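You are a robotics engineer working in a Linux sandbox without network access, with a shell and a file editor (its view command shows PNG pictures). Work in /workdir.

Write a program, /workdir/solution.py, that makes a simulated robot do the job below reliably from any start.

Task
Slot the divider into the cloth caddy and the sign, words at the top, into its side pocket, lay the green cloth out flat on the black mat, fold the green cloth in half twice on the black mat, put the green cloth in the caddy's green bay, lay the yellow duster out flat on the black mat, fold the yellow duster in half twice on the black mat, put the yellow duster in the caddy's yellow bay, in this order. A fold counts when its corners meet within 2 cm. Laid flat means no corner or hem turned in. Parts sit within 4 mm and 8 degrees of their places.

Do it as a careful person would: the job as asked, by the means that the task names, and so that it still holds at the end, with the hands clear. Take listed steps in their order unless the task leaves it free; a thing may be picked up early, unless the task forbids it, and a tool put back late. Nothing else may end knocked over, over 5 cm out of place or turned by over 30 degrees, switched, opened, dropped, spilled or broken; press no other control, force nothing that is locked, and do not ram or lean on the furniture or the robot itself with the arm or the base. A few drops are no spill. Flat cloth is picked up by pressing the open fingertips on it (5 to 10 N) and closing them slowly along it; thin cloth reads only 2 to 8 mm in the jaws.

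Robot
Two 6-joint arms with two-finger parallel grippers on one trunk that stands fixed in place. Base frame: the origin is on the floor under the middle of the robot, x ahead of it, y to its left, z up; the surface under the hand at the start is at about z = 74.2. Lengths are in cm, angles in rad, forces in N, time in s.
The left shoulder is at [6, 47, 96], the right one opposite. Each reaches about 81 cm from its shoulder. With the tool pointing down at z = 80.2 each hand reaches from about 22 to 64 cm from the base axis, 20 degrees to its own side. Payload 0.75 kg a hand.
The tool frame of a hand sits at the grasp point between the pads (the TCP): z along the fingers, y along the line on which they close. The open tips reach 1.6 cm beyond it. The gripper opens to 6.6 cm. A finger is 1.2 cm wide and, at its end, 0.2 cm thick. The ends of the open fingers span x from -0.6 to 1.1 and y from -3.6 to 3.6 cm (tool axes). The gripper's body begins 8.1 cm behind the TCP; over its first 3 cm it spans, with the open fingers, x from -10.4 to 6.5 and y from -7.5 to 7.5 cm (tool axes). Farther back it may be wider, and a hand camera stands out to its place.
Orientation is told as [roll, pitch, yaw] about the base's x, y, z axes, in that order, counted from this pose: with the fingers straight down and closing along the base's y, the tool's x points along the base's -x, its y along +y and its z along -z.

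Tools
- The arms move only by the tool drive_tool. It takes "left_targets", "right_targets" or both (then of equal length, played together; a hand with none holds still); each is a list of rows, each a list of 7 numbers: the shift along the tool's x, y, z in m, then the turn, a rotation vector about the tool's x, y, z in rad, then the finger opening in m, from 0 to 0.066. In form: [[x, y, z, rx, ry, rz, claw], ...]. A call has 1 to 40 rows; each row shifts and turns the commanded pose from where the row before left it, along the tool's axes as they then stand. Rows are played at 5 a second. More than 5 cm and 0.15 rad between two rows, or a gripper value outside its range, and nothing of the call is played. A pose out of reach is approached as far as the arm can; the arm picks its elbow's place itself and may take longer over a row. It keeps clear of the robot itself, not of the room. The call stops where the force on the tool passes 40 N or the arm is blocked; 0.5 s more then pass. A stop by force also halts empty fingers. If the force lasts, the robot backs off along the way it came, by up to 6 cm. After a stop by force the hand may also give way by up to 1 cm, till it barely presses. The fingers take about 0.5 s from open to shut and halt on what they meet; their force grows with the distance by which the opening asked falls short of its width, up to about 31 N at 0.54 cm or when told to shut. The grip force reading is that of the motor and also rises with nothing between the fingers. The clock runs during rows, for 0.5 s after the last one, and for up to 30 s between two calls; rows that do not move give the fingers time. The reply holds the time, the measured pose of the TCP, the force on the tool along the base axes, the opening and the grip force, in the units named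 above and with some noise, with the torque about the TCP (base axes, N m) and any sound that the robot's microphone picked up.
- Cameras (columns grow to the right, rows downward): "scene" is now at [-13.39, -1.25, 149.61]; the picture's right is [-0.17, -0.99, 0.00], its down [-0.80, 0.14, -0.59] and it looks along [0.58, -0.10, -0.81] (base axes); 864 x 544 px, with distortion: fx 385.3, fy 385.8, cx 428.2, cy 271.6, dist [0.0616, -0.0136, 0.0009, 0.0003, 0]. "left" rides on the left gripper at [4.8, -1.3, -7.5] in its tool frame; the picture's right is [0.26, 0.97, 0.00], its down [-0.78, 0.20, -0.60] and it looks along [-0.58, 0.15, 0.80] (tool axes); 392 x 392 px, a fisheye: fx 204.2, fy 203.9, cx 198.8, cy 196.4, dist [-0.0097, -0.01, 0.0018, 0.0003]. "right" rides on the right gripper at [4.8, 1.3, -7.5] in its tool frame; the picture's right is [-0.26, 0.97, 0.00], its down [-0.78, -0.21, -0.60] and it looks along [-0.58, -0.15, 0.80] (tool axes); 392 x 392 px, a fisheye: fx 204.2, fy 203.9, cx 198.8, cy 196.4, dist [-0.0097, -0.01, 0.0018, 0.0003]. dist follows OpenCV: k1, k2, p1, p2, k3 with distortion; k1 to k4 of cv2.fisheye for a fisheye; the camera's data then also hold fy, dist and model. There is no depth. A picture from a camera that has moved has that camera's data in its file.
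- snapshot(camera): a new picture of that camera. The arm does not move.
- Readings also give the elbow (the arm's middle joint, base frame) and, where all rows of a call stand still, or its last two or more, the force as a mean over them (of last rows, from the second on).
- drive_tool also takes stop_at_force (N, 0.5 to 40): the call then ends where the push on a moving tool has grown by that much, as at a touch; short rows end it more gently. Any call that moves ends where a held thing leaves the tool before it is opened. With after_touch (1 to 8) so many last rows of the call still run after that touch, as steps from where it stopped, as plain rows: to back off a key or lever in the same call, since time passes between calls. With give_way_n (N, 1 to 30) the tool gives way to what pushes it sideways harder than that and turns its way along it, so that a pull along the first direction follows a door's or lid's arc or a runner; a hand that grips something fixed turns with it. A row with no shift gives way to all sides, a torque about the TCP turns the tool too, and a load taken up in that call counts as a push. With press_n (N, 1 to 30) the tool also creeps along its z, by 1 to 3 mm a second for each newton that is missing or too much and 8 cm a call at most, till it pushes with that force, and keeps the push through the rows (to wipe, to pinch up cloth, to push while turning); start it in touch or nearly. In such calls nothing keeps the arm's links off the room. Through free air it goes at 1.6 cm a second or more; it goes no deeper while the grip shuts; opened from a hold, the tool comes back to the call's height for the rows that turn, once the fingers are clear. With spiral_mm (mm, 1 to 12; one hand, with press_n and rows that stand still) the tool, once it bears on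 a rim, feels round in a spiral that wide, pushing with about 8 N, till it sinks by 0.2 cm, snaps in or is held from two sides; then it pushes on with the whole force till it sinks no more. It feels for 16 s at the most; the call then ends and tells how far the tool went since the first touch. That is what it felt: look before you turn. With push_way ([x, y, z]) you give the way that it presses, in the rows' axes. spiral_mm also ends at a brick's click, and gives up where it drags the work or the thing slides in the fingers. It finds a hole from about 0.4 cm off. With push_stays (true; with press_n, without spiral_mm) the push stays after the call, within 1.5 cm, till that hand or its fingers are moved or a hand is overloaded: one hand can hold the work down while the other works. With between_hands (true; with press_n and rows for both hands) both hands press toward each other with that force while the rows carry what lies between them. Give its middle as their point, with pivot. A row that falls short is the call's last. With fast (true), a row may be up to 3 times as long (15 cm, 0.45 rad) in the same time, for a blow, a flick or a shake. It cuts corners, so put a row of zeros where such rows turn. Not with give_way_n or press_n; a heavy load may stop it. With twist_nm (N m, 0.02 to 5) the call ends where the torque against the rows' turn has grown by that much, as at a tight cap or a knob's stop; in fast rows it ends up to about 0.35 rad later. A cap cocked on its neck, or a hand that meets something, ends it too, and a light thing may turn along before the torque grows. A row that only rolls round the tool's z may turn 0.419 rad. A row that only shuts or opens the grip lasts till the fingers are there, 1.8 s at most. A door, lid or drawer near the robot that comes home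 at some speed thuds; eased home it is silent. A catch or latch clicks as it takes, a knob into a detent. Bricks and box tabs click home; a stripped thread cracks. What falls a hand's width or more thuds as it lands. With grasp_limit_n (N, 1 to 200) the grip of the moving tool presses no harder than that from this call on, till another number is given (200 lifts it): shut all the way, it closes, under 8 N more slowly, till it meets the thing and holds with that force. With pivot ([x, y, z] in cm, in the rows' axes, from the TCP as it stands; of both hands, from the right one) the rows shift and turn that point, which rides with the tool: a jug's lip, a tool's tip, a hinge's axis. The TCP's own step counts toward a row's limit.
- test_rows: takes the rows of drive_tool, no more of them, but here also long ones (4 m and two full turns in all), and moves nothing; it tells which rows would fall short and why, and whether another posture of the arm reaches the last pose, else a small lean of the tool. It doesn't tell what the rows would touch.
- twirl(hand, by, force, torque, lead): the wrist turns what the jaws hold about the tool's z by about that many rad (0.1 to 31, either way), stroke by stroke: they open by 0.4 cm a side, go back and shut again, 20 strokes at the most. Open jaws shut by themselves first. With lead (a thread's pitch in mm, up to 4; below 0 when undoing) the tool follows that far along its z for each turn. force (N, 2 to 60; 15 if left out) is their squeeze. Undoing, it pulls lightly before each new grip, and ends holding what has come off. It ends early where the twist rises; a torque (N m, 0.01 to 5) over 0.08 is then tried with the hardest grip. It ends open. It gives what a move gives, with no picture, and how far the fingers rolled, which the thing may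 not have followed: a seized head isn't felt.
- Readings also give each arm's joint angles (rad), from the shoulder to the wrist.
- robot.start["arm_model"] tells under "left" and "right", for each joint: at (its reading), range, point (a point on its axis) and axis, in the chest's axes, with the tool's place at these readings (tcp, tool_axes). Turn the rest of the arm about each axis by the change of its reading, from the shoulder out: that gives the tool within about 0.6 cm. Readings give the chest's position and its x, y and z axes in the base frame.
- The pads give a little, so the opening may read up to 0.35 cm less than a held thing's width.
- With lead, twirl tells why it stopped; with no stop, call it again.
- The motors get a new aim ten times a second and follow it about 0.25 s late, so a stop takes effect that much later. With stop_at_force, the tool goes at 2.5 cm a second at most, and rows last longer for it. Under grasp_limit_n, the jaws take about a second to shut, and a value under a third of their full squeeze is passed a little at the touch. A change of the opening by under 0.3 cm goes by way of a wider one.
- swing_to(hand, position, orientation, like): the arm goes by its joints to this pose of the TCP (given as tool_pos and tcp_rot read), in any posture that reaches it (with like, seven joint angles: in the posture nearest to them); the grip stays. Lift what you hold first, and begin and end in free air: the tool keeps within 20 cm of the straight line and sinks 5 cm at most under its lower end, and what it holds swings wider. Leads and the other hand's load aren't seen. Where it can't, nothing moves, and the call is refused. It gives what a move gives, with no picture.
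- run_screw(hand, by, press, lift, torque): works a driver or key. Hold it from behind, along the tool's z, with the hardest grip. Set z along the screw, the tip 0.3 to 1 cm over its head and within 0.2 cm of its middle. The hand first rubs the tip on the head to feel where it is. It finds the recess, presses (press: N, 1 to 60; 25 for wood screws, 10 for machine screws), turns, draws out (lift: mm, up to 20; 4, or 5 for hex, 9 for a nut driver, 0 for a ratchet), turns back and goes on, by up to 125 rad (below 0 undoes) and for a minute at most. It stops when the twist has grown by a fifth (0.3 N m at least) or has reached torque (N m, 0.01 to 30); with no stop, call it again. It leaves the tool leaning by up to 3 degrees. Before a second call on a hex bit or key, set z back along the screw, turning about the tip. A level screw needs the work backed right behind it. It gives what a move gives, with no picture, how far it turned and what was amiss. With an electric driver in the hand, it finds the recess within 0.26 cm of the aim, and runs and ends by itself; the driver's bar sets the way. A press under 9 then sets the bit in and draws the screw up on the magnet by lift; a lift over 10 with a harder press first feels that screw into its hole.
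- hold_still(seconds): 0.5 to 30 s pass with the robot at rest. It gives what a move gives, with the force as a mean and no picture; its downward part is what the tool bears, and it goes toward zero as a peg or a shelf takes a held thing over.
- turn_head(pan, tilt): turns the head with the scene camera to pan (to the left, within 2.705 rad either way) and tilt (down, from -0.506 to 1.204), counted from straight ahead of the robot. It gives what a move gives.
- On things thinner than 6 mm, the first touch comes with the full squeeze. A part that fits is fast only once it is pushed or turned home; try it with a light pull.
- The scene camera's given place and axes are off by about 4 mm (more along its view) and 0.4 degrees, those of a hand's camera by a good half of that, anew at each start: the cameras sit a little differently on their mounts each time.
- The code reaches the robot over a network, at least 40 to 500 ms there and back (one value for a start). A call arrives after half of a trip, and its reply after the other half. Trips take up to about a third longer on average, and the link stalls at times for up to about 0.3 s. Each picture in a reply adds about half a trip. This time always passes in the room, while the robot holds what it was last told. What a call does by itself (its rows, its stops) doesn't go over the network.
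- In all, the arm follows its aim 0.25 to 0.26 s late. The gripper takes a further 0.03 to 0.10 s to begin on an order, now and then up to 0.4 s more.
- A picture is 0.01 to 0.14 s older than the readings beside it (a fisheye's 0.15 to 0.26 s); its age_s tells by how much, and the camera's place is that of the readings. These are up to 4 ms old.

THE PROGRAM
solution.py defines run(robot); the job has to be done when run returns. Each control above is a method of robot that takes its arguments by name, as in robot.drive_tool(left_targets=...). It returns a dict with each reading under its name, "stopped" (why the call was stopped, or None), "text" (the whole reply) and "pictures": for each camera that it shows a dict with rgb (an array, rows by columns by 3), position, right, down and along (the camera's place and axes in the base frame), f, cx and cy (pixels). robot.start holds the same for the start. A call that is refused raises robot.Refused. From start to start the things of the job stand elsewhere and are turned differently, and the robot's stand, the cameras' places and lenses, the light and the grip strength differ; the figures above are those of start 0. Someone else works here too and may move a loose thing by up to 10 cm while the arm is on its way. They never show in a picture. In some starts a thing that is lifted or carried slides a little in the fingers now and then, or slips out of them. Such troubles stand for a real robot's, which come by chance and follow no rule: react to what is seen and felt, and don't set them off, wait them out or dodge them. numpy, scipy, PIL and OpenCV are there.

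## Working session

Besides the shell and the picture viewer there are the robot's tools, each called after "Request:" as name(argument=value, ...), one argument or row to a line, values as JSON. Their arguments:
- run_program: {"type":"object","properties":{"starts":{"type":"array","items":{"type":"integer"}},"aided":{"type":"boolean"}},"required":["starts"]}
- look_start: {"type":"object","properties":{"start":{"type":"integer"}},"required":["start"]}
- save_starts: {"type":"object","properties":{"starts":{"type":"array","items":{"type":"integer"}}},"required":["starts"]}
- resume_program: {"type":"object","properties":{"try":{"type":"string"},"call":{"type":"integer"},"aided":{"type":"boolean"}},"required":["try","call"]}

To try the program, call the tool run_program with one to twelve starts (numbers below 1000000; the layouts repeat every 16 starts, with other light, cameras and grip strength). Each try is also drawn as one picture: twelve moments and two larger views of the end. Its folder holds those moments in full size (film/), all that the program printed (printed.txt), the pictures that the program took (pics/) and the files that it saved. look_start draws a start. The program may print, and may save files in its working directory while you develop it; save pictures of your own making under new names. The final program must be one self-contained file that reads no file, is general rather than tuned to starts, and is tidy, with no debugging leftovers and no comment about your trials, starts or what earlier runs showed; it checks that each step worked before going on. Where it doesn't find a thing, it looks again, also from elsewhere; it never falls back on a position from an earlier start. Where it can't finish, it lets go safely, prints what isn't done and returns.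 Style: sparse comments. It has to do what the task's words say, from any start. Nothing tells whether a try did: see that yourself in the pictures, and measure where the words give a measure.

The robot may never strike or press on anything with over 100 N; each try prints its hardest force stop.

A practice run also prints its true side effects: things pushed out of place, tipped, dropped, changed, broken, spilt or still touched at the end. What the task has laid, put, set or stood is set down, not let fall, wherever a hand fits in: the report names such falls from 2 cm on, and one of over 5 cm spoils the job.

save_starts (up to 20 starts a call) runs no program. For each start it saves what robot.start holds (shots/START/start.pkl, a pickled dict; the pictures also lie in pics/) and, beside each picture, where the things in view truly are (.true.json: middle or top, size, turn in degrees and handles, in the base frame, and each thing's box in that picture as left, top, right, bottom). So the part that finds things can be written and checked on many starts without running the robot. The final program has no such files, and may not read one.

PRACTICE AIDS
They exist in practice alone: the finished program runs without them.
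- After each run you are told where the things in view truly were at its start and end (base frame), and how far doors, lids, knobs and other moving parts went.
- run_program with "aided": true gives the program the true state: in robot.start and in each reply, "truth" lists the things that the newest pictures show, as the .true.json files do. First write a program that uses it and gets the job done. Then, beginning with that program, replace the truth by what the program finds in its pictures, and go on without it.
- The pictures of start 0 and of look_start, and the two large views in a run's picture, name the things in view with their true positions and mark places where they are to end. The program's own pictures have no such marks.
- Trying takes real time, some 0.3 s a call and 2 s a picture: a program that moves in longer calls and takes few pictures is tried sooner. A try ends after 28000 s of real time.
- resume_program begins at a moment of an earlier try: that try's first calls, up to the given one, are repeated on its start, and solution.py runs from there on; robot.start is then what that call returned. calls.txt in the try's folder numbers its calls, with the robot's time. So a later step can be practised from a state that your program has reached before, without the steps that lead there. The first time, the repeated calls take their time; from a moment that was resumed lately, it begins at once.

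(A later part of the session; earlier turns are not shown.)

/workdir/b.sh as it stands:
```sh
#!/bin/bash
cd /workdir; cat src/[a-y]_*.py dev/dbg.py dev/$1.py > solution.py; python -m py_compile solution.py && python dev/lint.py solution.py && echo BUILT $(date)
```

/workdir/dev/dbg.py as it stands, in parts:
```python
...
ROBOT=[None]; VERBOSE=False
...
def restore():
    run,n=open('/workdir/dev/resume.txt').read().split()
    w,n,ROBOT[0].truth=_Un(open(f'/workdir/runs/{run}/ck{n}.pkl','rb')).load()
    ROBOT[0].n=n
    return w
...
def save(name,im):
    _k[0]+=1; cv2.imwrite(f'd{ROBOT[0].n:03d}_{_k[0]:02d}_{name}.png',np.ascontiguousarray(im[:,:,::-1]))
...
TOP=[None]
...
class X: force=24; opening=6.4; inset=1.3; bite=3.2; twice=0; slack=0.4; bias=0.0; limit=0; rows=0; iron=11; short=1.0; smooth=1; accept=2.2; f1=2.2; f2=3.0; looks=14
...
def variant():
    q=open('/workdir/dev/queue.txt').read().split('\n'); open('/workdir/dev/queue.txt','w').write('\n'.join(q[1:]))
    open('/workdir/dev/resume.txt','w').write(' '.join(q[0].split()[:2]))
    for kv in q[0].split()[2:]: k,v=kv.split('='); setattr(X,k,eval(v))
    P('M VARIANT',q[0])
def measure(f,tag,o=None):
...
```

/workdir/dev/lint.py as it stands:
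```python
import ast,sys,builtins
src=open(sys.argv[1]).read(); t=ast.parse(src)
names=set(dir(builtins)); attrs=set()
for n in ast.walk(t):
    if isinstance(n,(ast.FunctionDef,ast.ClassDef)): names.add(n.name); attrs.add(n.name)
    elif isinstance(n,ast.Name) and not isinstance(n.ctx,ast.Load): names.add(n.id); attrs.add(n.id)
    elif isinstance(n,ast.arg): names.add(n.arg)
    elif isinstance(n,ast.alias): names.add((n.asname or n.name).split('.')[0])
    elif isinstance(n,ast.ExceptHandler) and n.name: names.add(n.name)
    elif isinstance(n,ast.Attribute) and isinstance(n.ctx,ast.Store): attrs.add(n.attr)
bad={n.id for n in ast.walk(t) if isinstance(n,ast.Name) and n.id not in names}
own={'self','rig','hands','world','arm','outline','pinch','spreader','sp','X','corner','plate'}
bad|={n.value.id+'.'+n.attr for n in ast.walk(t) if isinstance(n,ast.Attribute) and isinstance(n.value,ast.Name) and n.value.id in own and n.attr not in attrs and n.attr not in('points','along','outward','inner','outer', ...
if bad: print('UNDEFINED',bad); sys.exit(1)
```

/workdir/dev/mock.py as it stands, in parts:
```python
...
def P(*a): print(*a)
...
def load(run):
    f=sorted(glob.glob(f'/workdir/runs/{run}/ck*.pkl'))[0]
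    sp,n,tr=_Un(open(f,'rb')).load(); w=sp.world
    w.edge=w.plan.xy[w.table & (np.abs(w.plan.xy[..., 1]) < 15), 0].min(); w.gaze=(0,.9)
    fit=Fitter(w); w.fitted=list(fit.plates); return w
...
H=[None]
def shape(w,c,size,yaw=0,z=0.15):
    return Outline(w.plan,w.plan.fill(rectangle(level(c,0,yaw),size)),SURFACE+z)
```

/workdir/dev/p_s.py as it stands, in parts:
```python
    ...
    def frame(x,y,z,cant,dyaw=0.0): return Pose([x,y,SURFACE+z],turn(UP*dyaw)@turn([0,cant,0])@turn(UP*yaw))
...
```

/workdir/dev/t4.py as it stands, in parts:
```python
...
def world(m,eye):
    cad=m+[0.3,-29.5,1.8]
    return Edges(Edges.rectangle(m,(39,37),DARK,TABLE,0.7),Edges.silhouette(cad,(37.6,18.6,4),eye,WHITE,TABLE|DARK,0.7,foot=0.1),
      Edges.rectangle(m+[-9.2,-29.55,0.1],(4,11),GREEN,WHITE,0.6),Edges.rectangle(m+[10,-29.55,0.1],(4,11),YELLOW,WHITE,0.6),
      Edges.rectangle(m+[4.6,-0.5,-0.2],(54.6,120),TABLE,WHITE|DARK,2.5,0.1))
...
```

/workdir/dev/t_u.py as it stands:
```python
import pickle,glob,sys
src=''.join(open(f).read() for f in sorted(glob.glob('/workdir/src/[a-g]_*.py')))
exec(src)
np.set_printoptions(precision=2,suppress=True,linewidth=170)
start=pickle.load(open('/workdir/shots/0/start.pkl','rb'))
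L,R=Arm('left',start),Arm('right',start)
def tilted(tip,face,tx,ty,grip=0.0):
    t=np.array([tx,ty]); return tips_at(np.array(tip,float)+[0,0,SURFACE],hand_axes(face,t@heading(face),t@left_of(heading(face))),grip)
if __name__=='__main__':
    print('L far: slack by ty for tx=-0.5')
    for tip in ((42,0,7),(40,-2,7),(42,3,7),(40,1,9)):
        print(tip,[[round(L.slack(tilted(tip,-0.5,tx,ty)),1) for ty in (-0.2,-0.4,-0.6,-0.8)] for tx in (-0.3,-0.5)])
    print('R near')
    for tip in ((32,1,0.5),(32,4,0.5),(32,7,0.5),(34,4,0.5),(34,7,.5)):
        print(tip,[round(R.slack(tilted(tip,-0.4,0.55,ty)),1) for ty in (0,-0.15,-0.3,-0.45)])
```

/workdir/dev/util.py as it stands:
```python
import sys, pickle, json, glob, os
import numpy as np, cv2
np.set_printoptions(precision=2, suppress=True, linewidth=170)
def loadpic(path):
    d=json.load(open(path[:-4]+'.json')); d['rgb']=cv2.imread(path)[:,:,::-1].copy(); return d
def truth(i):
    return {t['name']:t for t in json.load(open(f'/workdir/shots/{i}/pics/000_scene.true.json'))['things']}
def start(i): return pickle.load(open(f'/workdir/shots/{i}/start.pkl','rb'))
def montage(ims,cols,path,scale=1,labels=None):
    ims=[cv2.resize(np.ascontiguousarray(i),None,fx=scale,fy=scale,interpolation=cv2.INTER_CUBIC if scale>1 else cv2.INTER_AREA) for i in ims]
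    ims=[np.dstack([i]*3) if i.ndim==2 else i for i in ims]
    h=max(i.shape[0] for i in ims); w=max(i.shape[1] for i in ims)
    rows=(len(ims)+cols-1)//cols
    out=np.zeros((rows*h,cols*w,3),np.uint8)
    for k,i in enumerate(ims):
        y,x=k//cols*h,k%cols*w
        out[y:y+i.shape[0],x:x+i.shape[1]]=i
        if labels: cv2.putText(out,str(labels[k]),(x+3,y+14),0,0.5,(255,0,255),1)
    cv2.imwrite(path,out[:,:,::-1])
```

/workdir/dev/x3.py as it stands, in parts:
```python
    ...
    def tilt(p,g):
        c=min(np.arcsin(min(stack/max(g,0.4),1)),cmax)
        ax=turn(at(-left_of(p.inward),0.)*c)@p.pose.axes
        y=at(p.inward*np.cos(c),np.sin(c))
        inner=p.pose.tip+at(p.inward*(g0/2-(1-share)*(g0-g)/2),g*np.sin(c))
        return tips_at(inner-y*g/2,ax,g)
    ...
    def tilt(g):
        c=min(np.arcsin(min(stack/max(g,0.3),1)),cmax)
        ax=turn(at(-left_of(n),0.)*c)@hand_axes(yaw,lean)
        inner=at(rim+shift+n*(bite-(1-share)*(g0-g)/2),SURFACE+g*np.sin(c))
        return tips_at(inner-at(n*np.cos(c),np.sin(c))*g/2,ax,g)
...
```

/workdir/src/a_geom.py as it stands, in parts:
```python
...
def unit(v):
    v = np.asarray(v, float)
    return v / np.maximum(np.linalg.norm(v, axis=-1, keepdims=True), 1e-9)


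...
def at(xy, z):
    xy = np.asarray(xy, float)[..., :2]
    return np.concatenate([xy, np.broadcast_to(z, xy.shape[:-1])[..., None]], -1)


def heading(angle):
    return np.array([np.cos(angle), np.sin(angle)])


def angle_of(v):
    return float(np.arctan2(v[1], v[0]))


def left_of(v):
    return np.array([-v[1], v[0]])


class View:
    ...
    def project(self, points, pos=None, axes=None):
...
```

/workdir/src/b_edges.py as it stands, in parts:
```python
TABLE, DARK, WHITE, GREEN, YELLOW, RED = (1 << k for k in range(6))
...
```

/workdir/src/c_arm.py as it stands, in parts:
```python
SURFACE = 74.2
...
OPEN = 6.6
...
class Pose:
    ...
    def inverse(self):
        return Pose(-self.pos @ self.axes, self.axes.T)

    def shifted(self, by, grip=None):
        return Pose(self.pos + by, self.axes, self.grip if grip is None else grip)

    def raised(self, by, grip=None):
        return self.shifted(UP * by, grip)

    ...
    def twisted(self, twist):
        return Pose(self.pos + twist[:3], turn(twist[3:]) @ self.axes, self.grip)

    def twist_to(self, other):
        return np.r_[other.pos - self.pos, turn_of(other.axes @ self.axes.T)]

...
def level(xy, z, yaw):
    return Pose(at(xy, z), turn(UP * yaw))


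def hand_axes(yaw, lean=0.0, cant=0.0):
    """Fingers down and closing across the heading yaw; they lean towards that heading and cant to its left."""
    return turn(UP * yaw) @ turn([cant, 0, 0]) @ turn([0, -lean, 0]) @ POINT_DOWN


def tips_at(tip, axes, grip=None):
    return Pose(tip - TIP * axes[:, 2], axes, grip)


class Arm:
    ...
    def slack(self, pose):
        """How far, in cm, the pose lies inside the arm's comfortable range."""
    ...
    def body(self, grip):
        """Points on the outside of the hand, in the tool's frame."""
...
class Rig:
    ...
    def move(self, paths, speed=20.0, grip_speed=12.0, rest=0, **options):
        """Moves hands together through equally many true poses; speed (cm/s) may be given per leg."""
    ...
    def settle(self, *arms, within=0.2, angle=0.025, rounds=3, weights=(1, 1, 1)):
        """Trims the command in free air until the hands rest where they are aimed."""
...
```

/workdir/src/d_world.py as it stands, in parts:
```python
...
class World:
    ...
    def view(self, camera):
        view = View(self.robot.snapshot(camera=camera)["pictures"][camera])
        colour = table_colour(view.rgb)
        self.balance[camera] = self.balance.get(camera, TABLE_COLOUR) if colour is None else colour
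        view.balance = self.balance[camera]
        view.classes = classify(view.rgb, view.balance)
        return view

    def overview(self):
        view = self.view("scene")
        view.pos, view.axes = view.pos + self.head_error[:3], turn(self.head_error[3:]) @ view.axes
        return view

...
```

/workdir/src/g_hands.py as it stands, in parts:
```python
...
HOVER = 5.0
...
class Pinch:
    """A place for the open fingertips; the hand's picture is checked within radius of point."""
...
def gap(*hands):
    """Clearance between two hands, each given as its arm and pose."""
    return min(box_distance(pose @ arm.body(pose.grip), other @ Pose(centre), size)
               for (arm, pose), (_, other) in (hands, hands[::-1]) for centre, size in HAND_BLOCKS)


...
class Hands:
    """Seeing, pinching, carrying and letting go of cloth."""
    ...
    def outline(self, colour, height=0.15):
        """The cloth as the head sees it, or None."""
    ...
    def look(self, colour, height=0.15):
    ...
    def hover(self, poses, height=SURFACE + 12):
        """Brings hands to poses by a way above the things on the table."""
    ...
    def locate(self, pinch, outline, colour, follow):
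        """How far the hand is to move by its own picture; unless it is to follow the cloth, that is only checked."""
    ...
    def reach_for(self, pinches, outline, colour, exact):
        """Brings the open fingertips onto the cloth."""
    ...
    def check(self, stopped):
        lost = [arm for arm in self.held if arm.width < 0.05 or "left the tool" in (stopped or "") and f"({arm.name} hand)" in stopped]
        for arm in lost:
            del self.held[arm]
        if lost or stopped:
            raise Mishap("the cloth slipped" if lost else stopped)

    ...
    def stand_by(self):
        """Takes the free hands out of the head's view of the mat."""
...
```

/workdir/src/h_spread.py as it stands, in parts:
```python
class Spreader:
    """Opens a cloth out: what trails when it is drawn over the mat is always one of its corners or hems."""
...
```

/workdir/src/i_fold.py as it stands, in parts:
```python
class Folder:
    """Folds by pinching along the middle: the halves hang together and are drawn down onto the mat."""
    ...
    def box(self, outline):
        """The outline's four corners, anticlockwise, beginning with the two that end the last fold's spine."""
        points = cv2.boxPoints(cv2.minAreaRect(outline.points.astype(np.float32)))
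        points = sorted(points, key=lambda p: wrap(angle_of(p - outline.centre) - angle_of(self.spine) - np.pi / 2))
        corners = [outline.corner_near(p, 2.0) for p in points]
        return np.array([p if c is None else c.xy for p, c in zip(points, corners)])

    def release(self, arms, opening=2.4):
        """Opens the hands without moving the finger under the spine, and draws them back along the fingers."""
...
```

View /workdir/v/a.png

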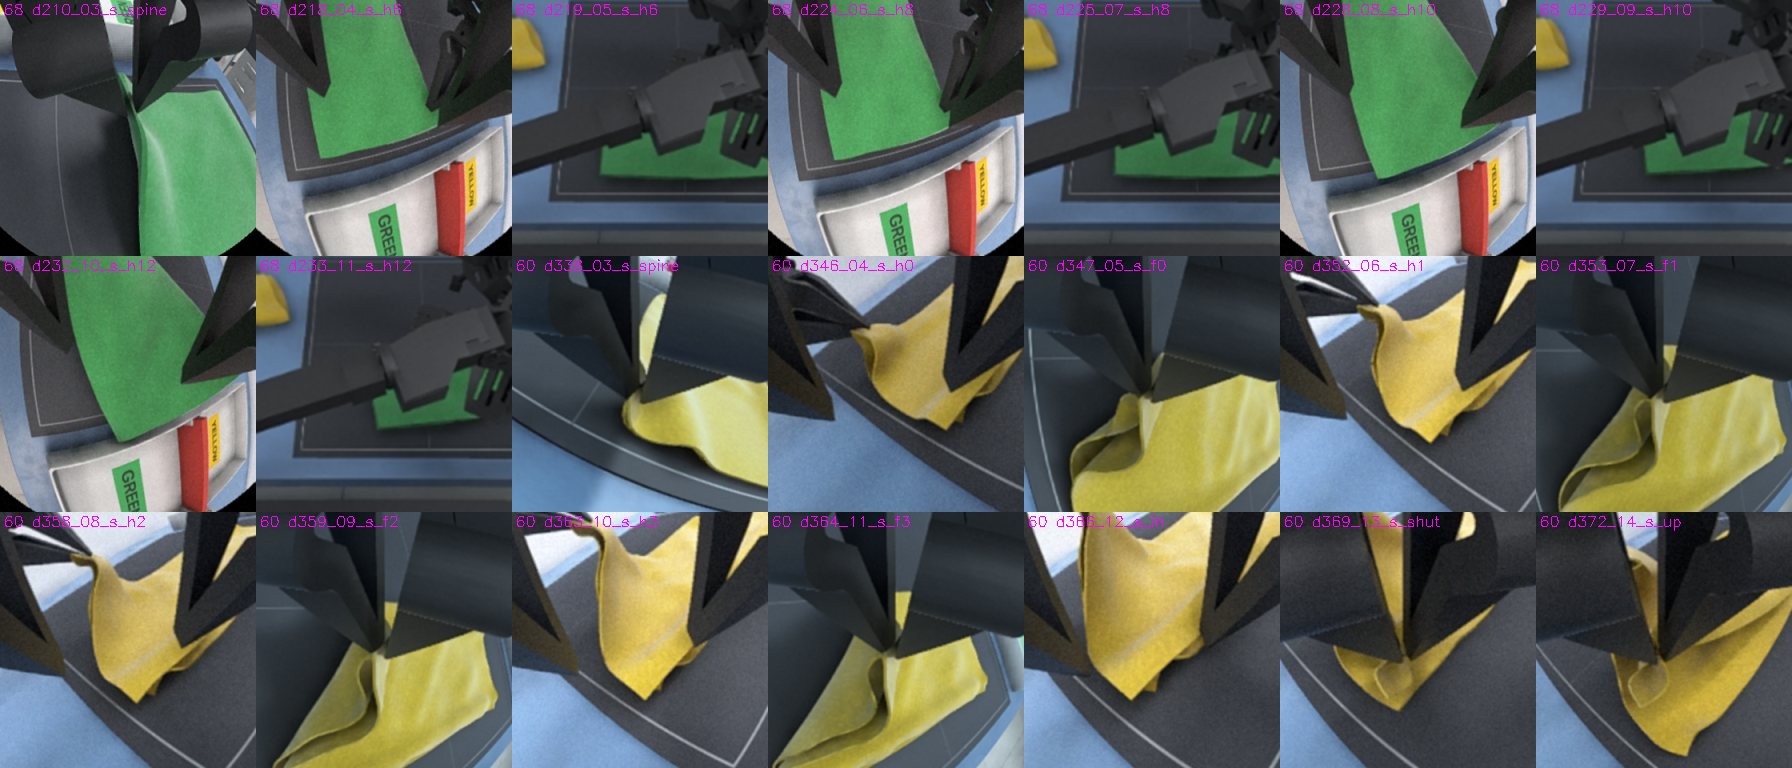

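```bash
cd /workdir && cat > dev/t_w.py <<'E'
__name__='x'; exec(open('/workdir/dev/t_u.py').read())
print('A=right scoop facing +y; rows y, cols (tx,ty)')
for y in (2,4,6,8,10):
    print(y,[[round(R.slack(tilted((x,y,0.5),np.pi/2,tx,ty)),1) for tx,ty in ((-0.33,0.55),(-0.2,0.55),(-0.2,0.62),(-0.33,0.62))] for x in (42,44,46)], round(R.slack(tilted((43,y,7),np.pi/2,-0.33,0.55)),1))
print('B=left')
for y in (2,6,10):
    print(y,[round(L.slack(tilted((x,y,0.5),0,0.35,-0.55)),1) for x in (30,33,37)])
for h in (3,5,7):
  for dx in (3,5,8):
    a=tilted((42,4,h),np.pi/2,-0.33,0.55); b=tilted((42-dx,6-2.3-2.8,2.0),0,0.35,-0.55,6.6)
    print(h,dx,round(gap((R,a),(L,b)),1),round(gap((R,tilted((42,4,h),np.pi/2,0,0.75)),(L,b)),1),round(gap((R,tilted((42,4,h),np.pi/2,-0.3,0.75)),(L,tilted((42-dx,6-2.3-2.8,2.0),0,0.5,-0.55,6.6))),1))
E
python dev/t_w.py
```

```text
A=right scoop facing +y; rows y, cols (tx,ty)
2 [[1.2, 2.2, 2.4, 1.6], [0.3, 1.5, 1.8, 0.8], [-0.9, 0.7, 1.0, -0.2]] 2.2
4 [[0.4, 1.5, 1.8, 0.9], [-0.7, 0.7, 1.1, -0.1], [-3.1, -0.3, 0.2, -1.5]] 1.3
6 [[-0.6, 0.7, 1.1, 0.0], [-3.1, -0.3, 0.3, -1.2], [-3.0, -2.2, -0.9, -3.2]] -0.0
8 [[-3.1, -0.3, 0.3, -1.2], [-3.0, -2.2, -0.9, -3.2], [-3.6, -2.9, -3.1, -3.2]] -1.8
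10 [[-3.0, -2.9, -1.0, -3.2], [-3.6, -2.9, -3.1, -3.2], [-5.0, -3.3, -3.1, -3.9]] -2.8
B=left
2 [-6.1, -6.0, -2.8]
6 [-9.0, -9.5, -8.8]
10 [-9.5, -9.6, -8.7]
3 3 -0.9 -1.2 -0.7
3 5 0.4 -1.1 0.4
3 8 2.4 0.9 2.9
5 3 -0.4 -0.9 -0.5
5 5 1.0 -0.9 1.1
5 8 1.8 0.6 3.5
7 3 -1.1 -1.7 -0.2
7 5 0.4 -0.6 1.4
7 8 1.1 1.4 2.8
```

```bash
cd /workdir && cat > dev/t_w.py <<'E'
__name__='x'; exec(open('/workdir/dev/t_u.py').read())
print(L.upper,L.fore,L.hand); print(start['arm_model']['left']['range'])
for tip in ((31,0,1.5),(31,4,1.5),(36,0,1.5),(36,4,1.5)):
    print(tip)
    for tx in (-0.3,-0.15,0,0.2,0.4): print('  tx',tx,[round(L.slack(tilted(tip,0,tx,ty)),1) for ty in (-0.2,-0.3,-0.4,-0.5,-0.6,-0.7)])
E
python dev/t_w.py
```

```text
30.58645451829943 30.005249540705375 19.97489173938123
[[-3.05433, 3.05433], [-1.81514, 1.22173], [0.0, 0.0], [0.03491, 3.10669], [-3.05433, 3.05433], [-1.8326, 2.19911], [-3.05433, 3.05433]]
(31, 0, 1.5)
  tx -0.3 [3.6, 4.1, 4.5, 4.2, 3.2, 2.0]
  tx -0.15 [4.5, 5.0, 5.2, 4.3, 2.9, 1.2]
  tx 0 [5.2, 5.0, 3.5, 2.4, 1.7, -0.4]
  tx 0.2 [4.7, 2.9, 1.1, -0.6, -1.6, -6.1]
  tx 0.4 [4.0, 2.3, 0.6, -0.8, -6.1, -9.1]
(31, 4, 1.5)
  tx -0.3 [4.8, 5.2, 4.7, 3.9, 2.9, 1.8]
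  tx -0.15 [5.7, 5.6, 5.0, 3.9, 2.4, 0.6]
  tx 0 [5.6, 4.1, 2.8, 2.0, 1.4, -1.4]
  tx 0.2 [3.6, 1.8, 0.1, -1.3, -3.6, -7.0]
  tx 0.4 [2.9, 1.3, -0.2, -3.4, -8.5, -9.5]
(36, 0, 1.5)
  tx -0.3 [2.2, 2.8, 3.3, 3.6, 3.7, 2.8]
  tx -0.15 [3.4, 3.9, 4.3, 4.6, 3.6, 2.2]
  tx 0 [4.2, 4.7, 4.7, 3.6, 2.9, 1.2]
  tx 0.2 [5.0, 3.6, 1.9, 0.4, -0.5, -2.5]
  tx 0.4 [4.1, 2.3, 0.6, -1.1, -6.0, -9.6]
(36, 4, 1.5)
  tx -0.3 [3.6, 4.0, 4.4, 4.4, 3.5, 2.6]
  tx -0.15 [4.6, 5.0, 5.2, 4.4, 3.2, 1.8]
  tx 0 [5.4, 5.2, 4.0, 3.2, 2.6, 0.4]
  tx 0.2 [4.2, 2.6, 1.0, -0.2, -0.5, -4.1]
  tx 0.4 [3.0, 1.2, -0.5, -1.9, -9.4, -9.6]
```

```bash
cd /workdir && for r in 74 76 77 78 80 82 83; do echo $r $(grep -h '"f1"' runs/050_start$r/rec.jsonl | head -1 | cut -c1-190); done; grep -h "^M . f1" runs/050_*/log.txt | cut -c1-150; python - <<'E'
import pickle,glob
exec(open('/workdir/dev/mock.py').read())
for r in ('036_start68','034_start60','050_start77','050_start83','050_start76'):
    w=load(r); print(r,w.mat.pos,w.caddy.pos,w.edge)
E
```

```text
74 {"tag": "f1", "n": 200, "t": 376.8, "colour": "g", "c": [[32.38, 9.35, 75.6], [32.98, 9.75, 74.5], [31.68, -17.55, 74.5], [31.58, -17.75, 76.2]], "tips": [[37.18, 35.65, 93.81], [36.75, -36.
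76 {"tag": "f1", "n": 235, "t": 421.4, "colour": "g", "c": [[31.1, -18.33, 74.8], [30.2, -17.73, 74.9], [31.3, 9.57, 75.3], [30.4, 8.97, 74.7]], "tips": [[36.14, 35.93, 93.61], [36.17, -35.96,
77 {"tag": "f1", "n": 171, "t": 312.5, "colour": "y", "c": [[31.16, -9.51, 74.3], [31.76, -9.21, 74.8], [31.76, 18.19, 74.6], [31.56, 17.89, 74.3]], "tips": [[36.54, 35.64, 93.38], [36.96, -35.
78 {"tag": "f1", "n": 212, "t": 381.0, "colour": "g", "c": [[31.28, -18.56, 75.0], [30.08, 8.74, 75.1], [30.28, 8.74, 74.5], [31.48, -18.66, 74.5]], "tips": [[36.41, 36.16, 92.87], [36.21, -36.
80 {"tag": "f1", "n": 186, "t": 296.6, "colour": "g", "c": [[30.78, -18.2, 74.6], [30.28, -18.1, 75.2], [30.68, 9.2, 75.3], [31.48, 9.3, 74.5]], "tips": [[36.21, 36.05, 93.31], [36.12, -35.99,
82 {"tag": "f1", "n": 181, "t": 387.0, "colour": "g", "c": [[31.34, -9.74, 75.3], [30.44, 17.76, 75.6], [30.84, 18.06, 74.5], [31.74, -9.44, 74.5]], "tips": [[36.17, 36.17, 93.29], [37.1, -36.0
83 {"tag": "f1", "n": 243, "t": 448.4, "colour": "y", "c": [[32.58, 18.6, 75.8], [31.18, -8.3, 74.8], [31.38, -8.8, 74.3], [31.88, 18.0, 74.5]], "tips": [[36.9, 35.88, 93.42], [36.88, -36.2, 93
M g f1 200 t376 WORST 1.7 [-0.6 -0.4  1.1] [-0.1 -0.2  1.7] box [15.2 28.3] at [-16.2   2.2]
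M g f1 235 t421 WORST 1.2 [0.9 0.6 0.6] [-0.9  0.6  0.1] box [14.9 28.6] at [-16.7   2.2]
M y f1 171 t312 WORST 0.8 [0.2 0.3 0.3] [0.6 0.3 0.5] box [14.4 28.1] at [-16.2   0.6]
M g f1 212 t381 WORST 0.6 [-0.2  0.   0.6] [-0.2  0.1  0.5] box [15.1 28.2] at [-17.1   1.5]
M g f1 186 t296 WORST 1.1 [-0.8 -0.1  0.8] [-0.5  0.1  0.6] box [14.9 28.3] at [-16.8   2. ]
M g f1 181 t387 WORST 1.2 [-0.4 -0.3  1.1] [-0.4 -0.3  0.8] box [14.6 28.2] at [-17.1   0.6]
M y f1 243 t448 WORST 1.6 [0.7 0.6 1.3] [-0.2  0.5  0.5] box [14.2 28.2] at [-16.2   1.7]
M g f1 173 t317 WORST 1.2 [-0.2  0.2  1.2] [-0.3  0.5  0.5] box [14.8 28.3] at [-16.7   2.4]
036_start68 [47.64 -5.97 74.2 ] [ 48.02 -35.52  74.2 ] 24.25
034_start60 [47.56 -6.73 74.2 ] [ 48.2  -36.36  74.2 ] 23.75
050_start77 [47.76  3.79 74.2 ] [ 48.15 -25.79  74.2 ] 24.25
050_start83 [47.98  3.2  74.2 ] [ 48.33 -26.36  74.2 ] 24.25
050_start76 [47.4  -6.63 74.2 ] [ 47.72 -36.22  74.2 ] 24.0
```

```bash
cd /workdir && cat > dev/p_w.py <<'E'
X.ins=2.2; X.b=2.4; X.ta=(-0.28,0.58); X.h=6.5; X.pull=1.6; X.e=6.0; X.f=1.8; X.dep=2.2; X.cb=0.58; X.lb=0.0; X.zb=0.15; X.stage=9; X.yf=-6.0; X.s=3.0; X.cf=0.2; X.top=19; X.push=1; X.sg=0
def zs(f,tag):
    f.world.overview(); f.world.last=None; c=my_corners(f.world,f.colour)[f.order]; F=f.frame.inverse()
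    P('M  ',tag,ROBOT[0].n,'w',[a.width for a in f.pair],np.round((F@c)*[1,f.sd,1],1).tolist(),'tips',[np.round((F@a.pose.tip)*[1,f.sd,1],1).tolist() for a in f.pair]); return c
def shot(f,arm,tag,r=100):
    v=f.world.view(arm.name); c=v.project(arm.read.tip).astype(int); save('s_'+tag,cv2.resize(v.rgb[max(c[1]-r-20,0):c[1]+r-20,c[0]-r:c[0]+r][::-1,::-1],(320,320),interpolation=cv2.INTER_CUBIC))
def head(f,tag,at_=(36,0,78.),r=55):
    v=f.world.overview(); f.world.last=None; c=v.project(np.array(at_)).astype(int); save('s_'+tag,cv2.resize(v.rgb[c[1]-r:c[1]+r,c[0]-r:c[0]+r],(320,320),interpolation=cv2.INTER_CUBIC))
def fold_w(self,outline):
    hands,rig=self.hands,self.rig; th=self.thickness
    side=self.sd=1 if outline.centre[1]<0 else -1
    c=my_corners(self.world,self.colour); k=np.argsort(-side*c[:,1]); self.order=sorted(k[:2],key=lambda i:c[i,2])+sorted(k[2:],key=lambda i:c[i,2])
    corners=self.box(outline); B=rig.left if side>0 else rig.right; A=rig.other(B); self.pair=(A,B)
    end,corner,other=corners[[1,2,3]] if side>0 else corners[[0,3,2]]
    o=unit(corner-other); u=-side*left_of(o); frame=self.frame=level(corner,SURFACE,angle_of(u))
    def pose(tip,facing,tilt,grip=0.0,finger=0):
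        """tip, facing, tilt in (u,o); finger=1: tip is the lower finger's"""
        t=np.array([tilt[0],side*tilt[1]]); face=side*facing
        axes=frame.axes@hand_axes(face,t@heading(face),t@left_of(heading(face)))
        return tips_at(frame@(np.array(tip,float)*[1,side,1])+finger*axes[:,1]*np.sign(axes[2,1])*grip/2,axes,grip)
    rim=outline.rim(end-X.ins*o,-u); W=(rim-corner)@u; oa=(end-corner)@o-X.ins; slope=(end-corner)@o/W
    g=X.b+1.6; ca=-X.ta[0]
    pa=Pinch(A,pose((W-X.b+g/2*np.cos(ca),oa,g/2*np.sin(ca)+0.1+0.5*np.sin(X.ta[1])),-np.pi/2,X.ta,g),rim,12)
    tb=(X.lb,-X.cb)
    pb=Pinch(B,pose((X.f,2.0,X.zb),np.pi,tb,OPEN,1),corner,8)
    P('M   W',round(W,1),'oa',round(oa,1),'slack',round(A.slack(pa.pose),1),round(B.slack(pb.pose),1),'gap',round(gap((A,pa.pose),(B,pb.pose.raised(HOVER))),1))
    zs(self,'start')
    hands.hover({B:pb.pose.shifted(at(3*o-2*u,HOVER))}); fixb=hands.locate(pb,outline,self.colour,True); hands.hover({B:pb.pose.shifted(at(7*o-2*u,HOVER))})
    pa0=pa.pose
    hands.reach_for([pa],outline,self.colour,False); fixa=pa0.twist_to(pa.pose)
    def PA(*a,**k): return pose(*a,**k).twisted(fixa)
    def PB(*a,**k): return pose(*a,**k).twisted(fixb)
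    y=pa.pose.axes[:,1]*np.sign(pa.pose.axes[:2,1]@-u)
    closed=pa.pose.raised(-0.4).shifted(at(y,-y[2])*g/2,0.0)
    stopped=rig.move({A:closed},4,grip_speed=2.5,rest=2); hands.held[A]=pa; hands.check(stopped); zs(self,'spine')
    ua=W-X.b
    hands.carry({A:PA((ua-X.pull,oa,X.h),-np.pi/2,X.ta),B:PB((X.e,2.0+slope*X.e,1.5),np.pi,tb,OPEN,1)},8,rest=1)
    rig.settle(A,B,rounds=2); hands.carry({B:PB((X.e,1.0+slope*X.e,X.zb),np.pi,tb,OPEN,1)},4,rest=1); zs(self,'lifted'); shot(self,B,'lifted'); shot(self,A,'liftedA')
    hands.carry({B:PB((X.e,-X.dep+slope*X.e,X.zb),np.pi,tb,OPEN,1)},4,rest=1); zs(self,'in'); shot(self,B,'in')
    hands.carry({B:PB((X.f,-X.dep+slope*X.f,X.zb+0.2),np.pi,tb,OPEN,1),A:PA((ua-0.6,oa,4.0),-np.pi/2,X.ta)},4,rest=1); zs(self,'traced'); shot(self,B,'traced')
    hands.carry({B:[PB((X.f,-X.dep-0.8,2.0),np.pi,tb,3.0,1),PB((X.f,-X.dep-1.0,2.6),np.pi,tb,0.0,1)]},4,grip_speed=4,rest=2); hands.held[B]=pb; zs(self,'shut'); shot(self,B,'shut')
    if X.stage<2: return
    yf=(X.yf*side-corner[1])*side; half=self.side/2
    def both(ob,z,k,ta,tb,du=0.0,da=0.0,dz=0.0): return PA((ua+du-0.2,ob+0.4+da,z+dz),np.pi*(k-0.5),ta),PB((X.f+du,ob,z),np.pi,tb)
    def carry(way,speed):
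        P('M   way',[(round(A.slack(a),1),round(B.slack(b),1),round(gap((A,a),(B,b)),1)) for a,b in way])
        hands.carry(dict(zip((A,B),zip(*way))),speed,rest=1)
    carry([both(-3.2,6,0.05,X.ta,tb),both(yf+half-3,12,0.25,(-0.35,0.6),(0.15,-0.3)),both(yf+half-2,X.top,0.5,(-0.4,0.65),(0.2,-0.1))],10)
    c=zs(self,'top'); head(self,'top'); shot(self,B,'top')
    carry([both(yf+half-1,10.5,0.55,(-0.4,0.7),(0.2,0.0)),both(yf+half-4.5,9.8,0.7,(-0.4,0.6),(0.2,0.1))],10)
    c=zs(self,'half'); head(self,'half'); shot(self,B,'half',160)
    t=(frame.inverse()@c[2:].mean(0))*[1,side,1]; du,yf=t[0],t[1]; z=4*th+0.2
    ta=(-0.4,0.15); tb=(0.15,X.cf)
    carry([both(yf+7,7.5,0.9,(-0.4,0.4),tb,du),both(yf+X.s+1,4,1,ta,tb,du),both(yf+X.s,z+1,1,ta,tb,du)],8)
    rig.settle(A,B,within=0.12,rounds=2,weights=(1,1,0.4)); carry([both(yf+X.s,z,1,ta,tb,du)],4)
    zs(self,'over'); shot(self,B,'over'); shot(self,A,'overA')
    hands.held.clear(); here=B.goal
    if X.push:
        opened=here.shifted(at(-o*1.5,0.3*X.cf*3/2),3.0)
        rig.move({B:[opened,opened.shifted(at(-o*3.0,0.0)),opened.shifted(at(-o*4,4))]},5,grip_speed=4)
    else: self.release([B])
    zs(self,'Bfree'); shot(self,B,'Bfree')
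    self.release([A]); zs(self,'Afree'); self.spine=side*heading(np.pi/2)
@guarded
def run(robot):
    variant(); f=restore(); TOP[0]=f; h=f.hands; colour=f.colour
    o=h.look(colour,0.15+f.thickness); measure(f,'f1',o)
    fold_w(f,o)
    if X.stage>1: o=h.look(colour,0.15+2*f.thickness); measure(f,'f2',o); head(f,'end',at(o.centre,SURFACE))
E
cat > dev/t_w.py <<'E'
import sys
exec(open('/workdir/dev/mock.py').read())
exec(open('/workdir/dev/p_w.py').read())
for kv in sys.argv[1:]: k,v=kv.split('='); setattr(X,k,eval(v))
for k in ('shot','head'): globals()[k]=lambda *a,**k:None
for run,centre in (('036_start68',(38.6,-7.7)),('050_start77',(38.3,4.3))):
    w=load(run); h=Hands(w); H[0]=h; f=Folder(Spreader(h,GREEN,28.0,0.3)); sd=1 if centre[1]<0 else -1
    def my_corners(w,c): return np.array([[centre[0]-7,centre[1]+s*14,74.3+z] for s in (1,-1) for z in (0,.5)])
    def zs(f,tag): print('  --',tag); return np.array([[centre[0]-7,sd*X.yf,74.3]]*4)
    h.stand_by(); fold_w(f,shape(w,centre,(14.3,28)))
E
python dev/t_w.py
```

```text
M   W 14.4 oa -2.2 slack -0.6 -1.9 gap 6.0
  -- start
   BAD 39 {'left slack': -2.7} [array([31.3 ,  8.49, 81.16])] ['carry', 'hover', 'fold_w']
   BAD 12 {'left slack': -1.5} [array([31.3 , 12.49, 81.16])] ['carry', 'hover', 'fold_w']
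   BAD 3 {'right slack': -0.1} [array([45.42,  4.05, 74.83])] ['carry', 'reach_for', 'fold_w']
   BAD 10 {'right slack': 0.0} [array([43.5 ,  4.05, 74.18])] ['fold_w', '<module>']
  -- spine
   BAD 8 {'left slack': -2.7, 'gap': -2.0} [array([41.9 ,  4.05, 80.7 ]), array([37.5 ,  5.49, 77.51])] ['carry', 'fold_w', '<module>']
   BAD 4 {'left slack': -2.6, 'gap': -1.9} [array([37.5 ,  4.49, 76.16])] ['carry', 'fold_w', '<module>']
  -- lifted
   BAD 6 {'left slack': -2.3, 'gap': -3.3} [array([37.5 ,  1.29, 76.16])] ['carry', 'fold_w', '<module>']
  -- in
   BAD 7 {'left slack': -1.8, 'gap': -2.7} [array([33.3 ,  1.29, 76.36]), array([42.9 ,  4.05, 78.2 ])] ['carry', 'fold_w', '<module>']
  -- traced
   BAD 11 {'left slack': -2.3, 'gap': -0.1} [array([33.3 ,  3.05, 76.8 ])] ['carry', 'fold_w', '<module>']
  -- shut
M   way [(1.9, -1.3, 2.9), (-0.9, 5.0, 3.6), (-3.0, 6.0, 2.9)]
   BAD 22 {'right slack': -2.4, 'left slack': -1.7} [array([43.3,  6.4, 93.2]), array([33.3,  6. , 93.2])] ['carry', 'carry', 'fold_w']
  -- top
M   way [(-1.6, 6.2, 2.9), (0.2, 6.2, 3.1)]
   BAD 13 {'right slack': -2.1} [array([43.3,  3.9, 84. ]), array([33.3,  3.5, 84. ])] ['carry', 'carry', 'fold_w']
  -- half
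M   way [(-1.5, 3.7, 1.0), (-2.2, 1.4, 1.3), (-2.2, 0.4, 1.3)]
   BAD 15 {'right slack': -2.3, 'left slack': 0.0, 'gap': -0.5} [array([43.4, -2.6, 76.6]), array([33.4, -3. , 76.6])] ['carry', 'carry', 'fold_w']
M   way [(-2.4, 0.2, 1.3)]
   BAD 3 {'right slack': -2.5, 'left slack': -0.1, 'gap': -0.2} [array([43.4, -2.6, 75.6]), array([33.4, -3. , 75.6])] ['carry', 'carry', 'fold_w']
  -- over
   BAD 13 {'left slack': -4.9, 'gap': -0.2} [array([33.4 , -8.5 , 79.69])] ['fold_w', '<module>']
  -- Bfree
   BAD 8 {'right slack': -2.4, 'gap': -0.6} [array([43.83, -3.2 , 82.71])] ['insist', 'release', 'fold_w']
  -- Afree
M   W 14.4 oa -2.2 slack -3.0 -0.6 gap 6.0
  -- start
   BAD 40 {'right slack': -1.8} [array([ 31.05, -11.99,  81.16])] ['carry', 'hover', 'fold_w']
   BAD 12 {'right slack': -1.6} [array([ 31.05, -15.99,  81.16])] ['carry', 'hover', 'fold_w']
   BAD 29 {'left slack': -2.0} [array([45.17, -7.55, 80.13])] ['carry', 'hover', 'reach_for']
   BAD 3 {'left slack': -2.7} [array([45.17, -7.55, 76.63])] ['carry', 'reach_for', 'fold_w']
   BAD 3 {'left slack': -3.0} [array([45.17, -7.55, 74.83])] ['carry', 'reach_for', 'fold_w']
   BAD 10 {'left slack': -3.1} [array([43.25, -7.55, 74.17])] ['fold_w', '<module>']
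  -- spine
   BAD 8 {'left slack': -1.6, 'right slack': -2.0, 'right room': -0.1, 'gap': -2.0} [array([41.65, -7.55, 80.7 ]), array([37.25, -8.99, 77.51])] ['carry', 'fold_w', '<module>']
   BAD 4 {'right slack': -2.0, 'right room': -0.2, 'gap': -1.9} [array([37.25, -7.99, 76.16])] ['carry', 'fold_w', '<module>']
  -- lifted
   BAD 5 {'right slack': -2.7, 'right room': -0.3, 'gap': -3.3} [array([37.25, -4.79, 76.16])] ['carry', 'fold_w', '<module>']
  -- in
   BAD 7 {'right slack': -2.7, 'left slack': -0.4, 'gap': -2.7} [array([33.05, -4.79, 76.36]), array([42.65, -7.55, 78.2 ])] ['carry', 'fold_w', '<module>']
  -- traced
   BAD 11 {'right slack': -2.4, 'gap': -0.1} [array([33.05, -6.55, 76.8 ])] ['carry', 'fold_w', '<module>']
  -- shut
M   way [(0.1, -2.4, 2.9), (-0.9, 5.0, 3.6), (-2.9, 6.1, 2.9)]
   BAD 23 {'left slack': -3.0, 'right slack': -2.7} [array([43.05, -6.4 , 93.2 ]), array([33.05, -6.  , 93.2 ])] ['carry', 'carry', 'fold_w']
  -- top
M   way [(-1.5, 6.2, 2.9), (0.3, 6.2, 3.1)]
   BAD 13 {'left slack': -2.6} [array([43.05, -3.9 , 84.  ]), array([33.05, -3.5 , 84.  ])] ['carry', 'carry', 'fold_w']
  -- half
M   way [(-0.6, 3.8, 1.0), (-2.0, 1.5, 1.3), (-2.2, 0.5, 1.3)]
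   BAD 15 {'left slack': -2.2, 'gap': -0.5} [array([43.1,  2.6, 76.6]), array([33.1,  3. , 76.6])] ['carry', 'carry', 'fold_w']
M   way [(-2.4, 0.3, 1.3)]
   BAD 3 {'left slack': -2.4, 'right slack': 0.2, 'gap': -0.2} [array([43.1,  2.6, 75.6]), array([33.1,  3. , 75.6])] ['carry', 'carry', 'fold_w']
  -- over
   BAD 12 {'right slack': -4.7, 'gap': -0.2} [array([33.1 ,  8.5 , 79.69])] ['fold_w', '<module>']
  -- Bfree
   BAD 8 {'left slack': -2.4, 'gap': -0.6} [array([43.54,  3.2 , 82.71])] ['insist', 'release', 'fold_w']
  -- Afree
```

```bash
cd /workdir && cat > dev/t_x.py <<'E'
__name__='x'; exec(open('/workdir/dev/t_u.py').read())
def ps(tip,face,t,grip=0.0,finger=0):
    t=np.array(t); axes=hand_axes(face,t@heading(face),t@left_of(heading(face)))
    return tips_at(np.array(tip,float)+[0,0,SURFACE]+finger*axes[:,1]*np.sign(axes[2,1])*grip/2,axes,grip)
def low(arm,p): return (p@arm.body(p.grip))[48:,2].min()-SURFACE
def best(name,ta,fa,pa,tb,fb,pb,gb=0.0,fin=0,ga=0.0,wb=1.0):
    d=np.arange(-0.5,0.51,0.1)
    def opts(arm,tip,f,p,g,fin,w):
        o=[(w*(a*a+b*b),(round(p[0]+a,2),round(p[1]+b,2)),ps(tip,f,(p[0]+a,p[1]+b),g,fin)) for a in d for b in d]
        return sorted([q for q in o if arm.slack(q[2])>0.1 and low(arm,q[2])>1.5],key=lambda q:q[0])[:25]
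    for a,b in sorted(product(opts(R,ta,fa,pa,ga,0,1),opts(L,tb,fb,pb,gb,fin,wb)),key=lambda p:p[0][0]+p[1][0]):
        g=gap((R,a[2]),(L,b[2]))
        if g>1.6: print(name.ljust(8),'A',a[1],'B',b[1],'gap',round(g,1),'slack',round(R.slack(a[2]),1),round(L.slack(b[2]),1)); return
    print(name,'none')
H=np.pi/2
for fb in (0.0,np.pi+0.3):
  for yl in (6.5,9.5):
    ins=5; x=30; yf=-8
    print('B facing',fb,'yl',yl)
    best('scoop',(x+13.6,yl-ins,1),-H,(-0.33,0.3),(x+2,yl+8,5),fb,(0,-0.5),ga=4)
    for e in (9,7): best('in%d'%e,(x+11,yl-ins,5.5),-H,(-0.33,0.4),(x+e,yl-2.2,0.2),fb,(0,-0.58),5.0,1,wb=4)
    best('shut',(x+11.4,yl-ins,4),-H,(-0.33,0.4),(x+1.8,yl-3.2,2.6),fb,(0,-0.58),wb=4)
  best('top',(x+11,yf+11,17),0,(-0.2,0.3),(x+1.8,yf+12,19),fb,(0.1,0))
  best('half',(x+11,yf+12,9),0.3,(-0.2,0.3),(x+1.8,yf+13,10.5),fb,(0.1,0))
  best('way',(x+11.3,yf+9,7),1.0,(-0.3,0.2),(x+1.8,yf+7,7.5),fb,(0.1,0.2))
  best('end',(x+11.4,yf+ins,1.2),H,(-0.33,0.0),(x+1.8,yf+3,1.2),fb,(0.0,0.3))
E
python dev/t_x.py
```

```text
B facing 0.0 yl 6.5
scoop    A (np.float64(-0.23), np.float64(0.4)) B (np.float64(-0.0), np.float64(-0.5)) gap 11.1 slack 0.8 2.8
in9 none
in7 none
shut     A (np.float64(-0.33), np.float64(0.4)) B (np.float64(-0.0), np.float64(-0.58)) gap 2.4 slack 1.4 2.0
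B facing 0.0 yl 9.5
scoop    A (np.float64(-0.23), np.float64(0.5)) B (np.float64(-0.0), np.float64(-0.5)) gap 12.0 slack 0.1 2.9
in9 none
in7 none
shut     A (np.float64(-0.33), np.float64(0.5)) B (np.float64(-0.0), np.float64(-0.58)) gap 3.3 slack 0.9 2.0
top      A (np.float64(-0.3), np.float64(0.5)) B (np.float64(0.3), np.float64(-0.0)) gap 2.0 slack 0.8 6.1
half     A (np.float64(-0.2), np.float64(0.6)) B (np.float64(0.3), np.float64(-0.2)) gap 1.8 slack 3.7 5.4
way      A (np.float64(-0.5), np.float64(0.5)) B (np.float64(0.4), np.float64(0.3)) gap 1.8 slack 0.9 2.9
end      A (np.float64(-0.43), np.float64(0.3)) B (np.float64(0.5), np.float64(0.2)) gap 2.5 slack 0.9 0.8
B facing 3.441592653589793 yl 6.5
scoop    A (np.float64(-0.23), np.float64(0.4)) B (np.float64(-0.0), np.float64(-0.4)) gap 10.6 slack 0.8 1.3
in9 none
in7 none
shut     A (np.float64(-0.33), np.float64(0.4)) B (np.float64(-0.0), np.float64(-0.48)) gap 2.0 slack 1.4 2.2
B facing 3.441592653589793 yl 9.5
scoop    A (np.float64(-0.23), np.float64(0.5)) B (np.float64(-0.0), np.float64(-0.4)) gap 11.6 slack 0.1 0.4
in9 none
in7 none
shut     A (np.float64(-0.33), np.float64(0.5)) B (np.float64(-0.0), np.float64(-0.48)) gap 2.6 slack 0.9 1.2
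top      A (np.float64(-0.2), np.float64(0.4)) B (np.float64(0.2), np.float64(-0.0)) gap 1.9 slack 0.8 6.3
half     A (np.float64(-0.3), np.float64(0.4)) B (np.float64(0.2), np.float64(-0.0)) gap 2.1 slack 0.1 6.2
way      A (np.float64(-0.3), np.float64(0.3)) B (np.float64(0.3), np.float64(0.3)) gap 1.6 slack 0.9 2.3
end      A (np.float64(-0.33), np.float64(0.2)) B (np.float64(0.3), np.float64(0.1)) gap 2.2 slack 1.1 1.5
```

```bash
cd /workdir && cat > dev/p_y.py <<'E'
X.ins=2.2; X.b=2.4; X.f=1.8; X.dep=2.3; X.c=0.65; X.zb=0.25; X.g=4.5; X.hd=-2.2; X.sp=4
def zs(f,tag):
    f.world.overview(); f.world.last=None; c=my_corners(f.world,f.colour)[f.order]; F=f.frame.inverse()
    P('M  ',tag,ROBOT[0].n,'w',[a.width for a in f.pair],np.round((F@c)*[1,f.sd,1],1).tolist(),'tips',[np.round((F@a.pose.tip)*[1,f.sd,1],1).tolist() for a in f.pair]); return c
def shot(f,arm,tag,r=100):
    v=f.world.view(arm.name); c=v.project(arm.read.tip).astype(int); save('s_'+tag,cv2.resize(v.rgb[max(c[1]-r-20,0):c[1]+r-20,c[0]-r:c[0]+r][::-1,::-1],(320,320),interpolation=cv2.INTER_CUBIC))
def head(f,tag,at_=(36,0,78.),r=55):
    v=f.world.overview(); f.world.last=None; c=v.project(np.array(at_)).astype(int); save('s_'+tag,cv2.resize(v.rgb[c[1]-r:c[1]+r,c[0]-r:c[0]+r],(320,320),interpolation=cv2.INTER_CUBIC))
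def fold_w(self,outline):
    hands,rig=self.hands,self.rig; th=self.thickness
    side=self.sd=1 if outline.centre[1]<0 else -1
    c=my_corners(self.world,self.colour); k=np.argsort(-side*c[:,1]); self.order=sorted(k[:2],key=lambda i:c[i,2])+sorted(k[2:],key=lambda i:c[i,2])
    corners=self.box(outline); B=rig.left if side>0 else rig.right; A=rig.other(B); self.pair=(B,)
    end,corner,other=corners[[1,2,3]] if side>0 else corners[[0,3,2]]
    o=unit(corner-other); u=-side*left_of(o); frame=self.frame=level(corner,SURFACE,angle_of(u))
    def pose(tip,way,cant,grip,lean=0.0):
        """lower fingertip at tip, fingers canted towards the heading way"""
        axes=frame.axes@hand_axes(side*(way+np.pi/2),lean,-side*cant)
        return tips_at(frame@(np.array(tip,float)*[1,side,1])+axes[:,1]*np.sign(axes[2,1])*grip/2,axes,grip)
    rim=outline.rim(end-X.ins*o,-u); W=(rim-corner)@u; oe=(end-corner)@o; oa=oe-X.ins; slope=oe/W
    g=X.b+1.6; ca=0.36; la=0.3
    pb=Pinch(B,pose((W-X.b+g*np.cos(ca),oa,0.1+0.5*np.sin(la)),-np.pi,ca,g,la),rim,12); p0=pb.pose
    P('M   W',round(W,1),'oa',round(oa,1),'slack',round(B.slack(pb.pose),1))
    zs(self,'start')
    hands.reach_for([pb],outline,self.colour,False); fix=p0.twist_to(pb.pose)
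    def PB(*a,**k):
        p=pose(*a,**k).twisted(fix); P('    slack',round(B.slack(p),1)); return p
    rig.move({B:[PB((W-X.b+0.9,oa,-0.1),-np.pi,ca,1.0,la)]},4,grip_speed=2.5,rest=1); zs(self,'spine'); shot(self,B,'spine')
    rig.move({B:[PB((W-X.b,oa,1.2),-np.pi,0.5,1.0,0.2),PB((W-X.b-0.3,oa,X.zb+0.5),X.hd,X.c,2.0)]},4,rest=1); zs(self,'turned'); shot(self,B,'turned')
    for e in (8,5):
        rig.move({B:PB((e,-X.dep+slope*e,X.zb),X.hd,X.c,X.g)},X.sp,rest=1); zs(self,'e%d'%e); shot(self,B,'e%d'%e)
    rig.move({B:PB((X.f,-X.dep,X.zb),-np.pi/2,0.58,X.g)},X.sp,rest=1); zs(self,'traced'); shot(self,B,'traced')
    rig.move({B:[PB((X.f,-X.dep-0.8,2.0),-np.pi/2,0.58,3.0),PB((X.f,-X.dep-1.0,2.6),-np.pi/2,0.58,0.0)]},4,grip_speed=4,rest=2); zs(self,'shut'); shot(self,B,'shut')
    rig.move({B:PB((X.f,-X.dep-2,6),-np.pi/2,0.5,0.0)},6,rest=1); zs(self,'up'); shot(self,B,'up')
@guarded
def run(robot):
    variant(); f=restore(); TOP[0]=f; h=f.hands; colour=f.colour
    o=h.look(colour,0.15+f.thickness); measure(f,'f1',o)
    fold_w(f,o)
E
sed -i "s#p_w.py'#%s.py'%sys.argv[1]#; s/sys.argv\[1:\]/sys.argv[2:]/" dev/t_w.py; python dev/t_w.py p_y; ./b.sh p_y; printf '036_start68 200\n034_start60 329\n' > dev/queue.txt
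```

```text
M   W 14.4 oa -2.2 slack -0.1
  -- start
BUILT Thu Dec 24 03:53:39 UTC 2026Traceback (most recent call last):
  File "/workdir/dev/t_w.py", line 10, in <module>
    h.stand_by(); fold_w(f,shape(w,centre,(14.3,28)))
                  ~~~~~~^^^^^^^^^^^^^^^^^^^^^^^^^^^^^
  File "<string>", line 24, in fold_w
  File "/workdir/dev/t_w.py", line 9, in zs
    def zs(f,tag): print('  --',tag); return np.array([[centre[0]-7,sd*X.yf,74.3]]*4)
                                                                       ^^^^
AttributeError: type object 'X' has no attribute 'yf'. Did you mean: 'f'?
```

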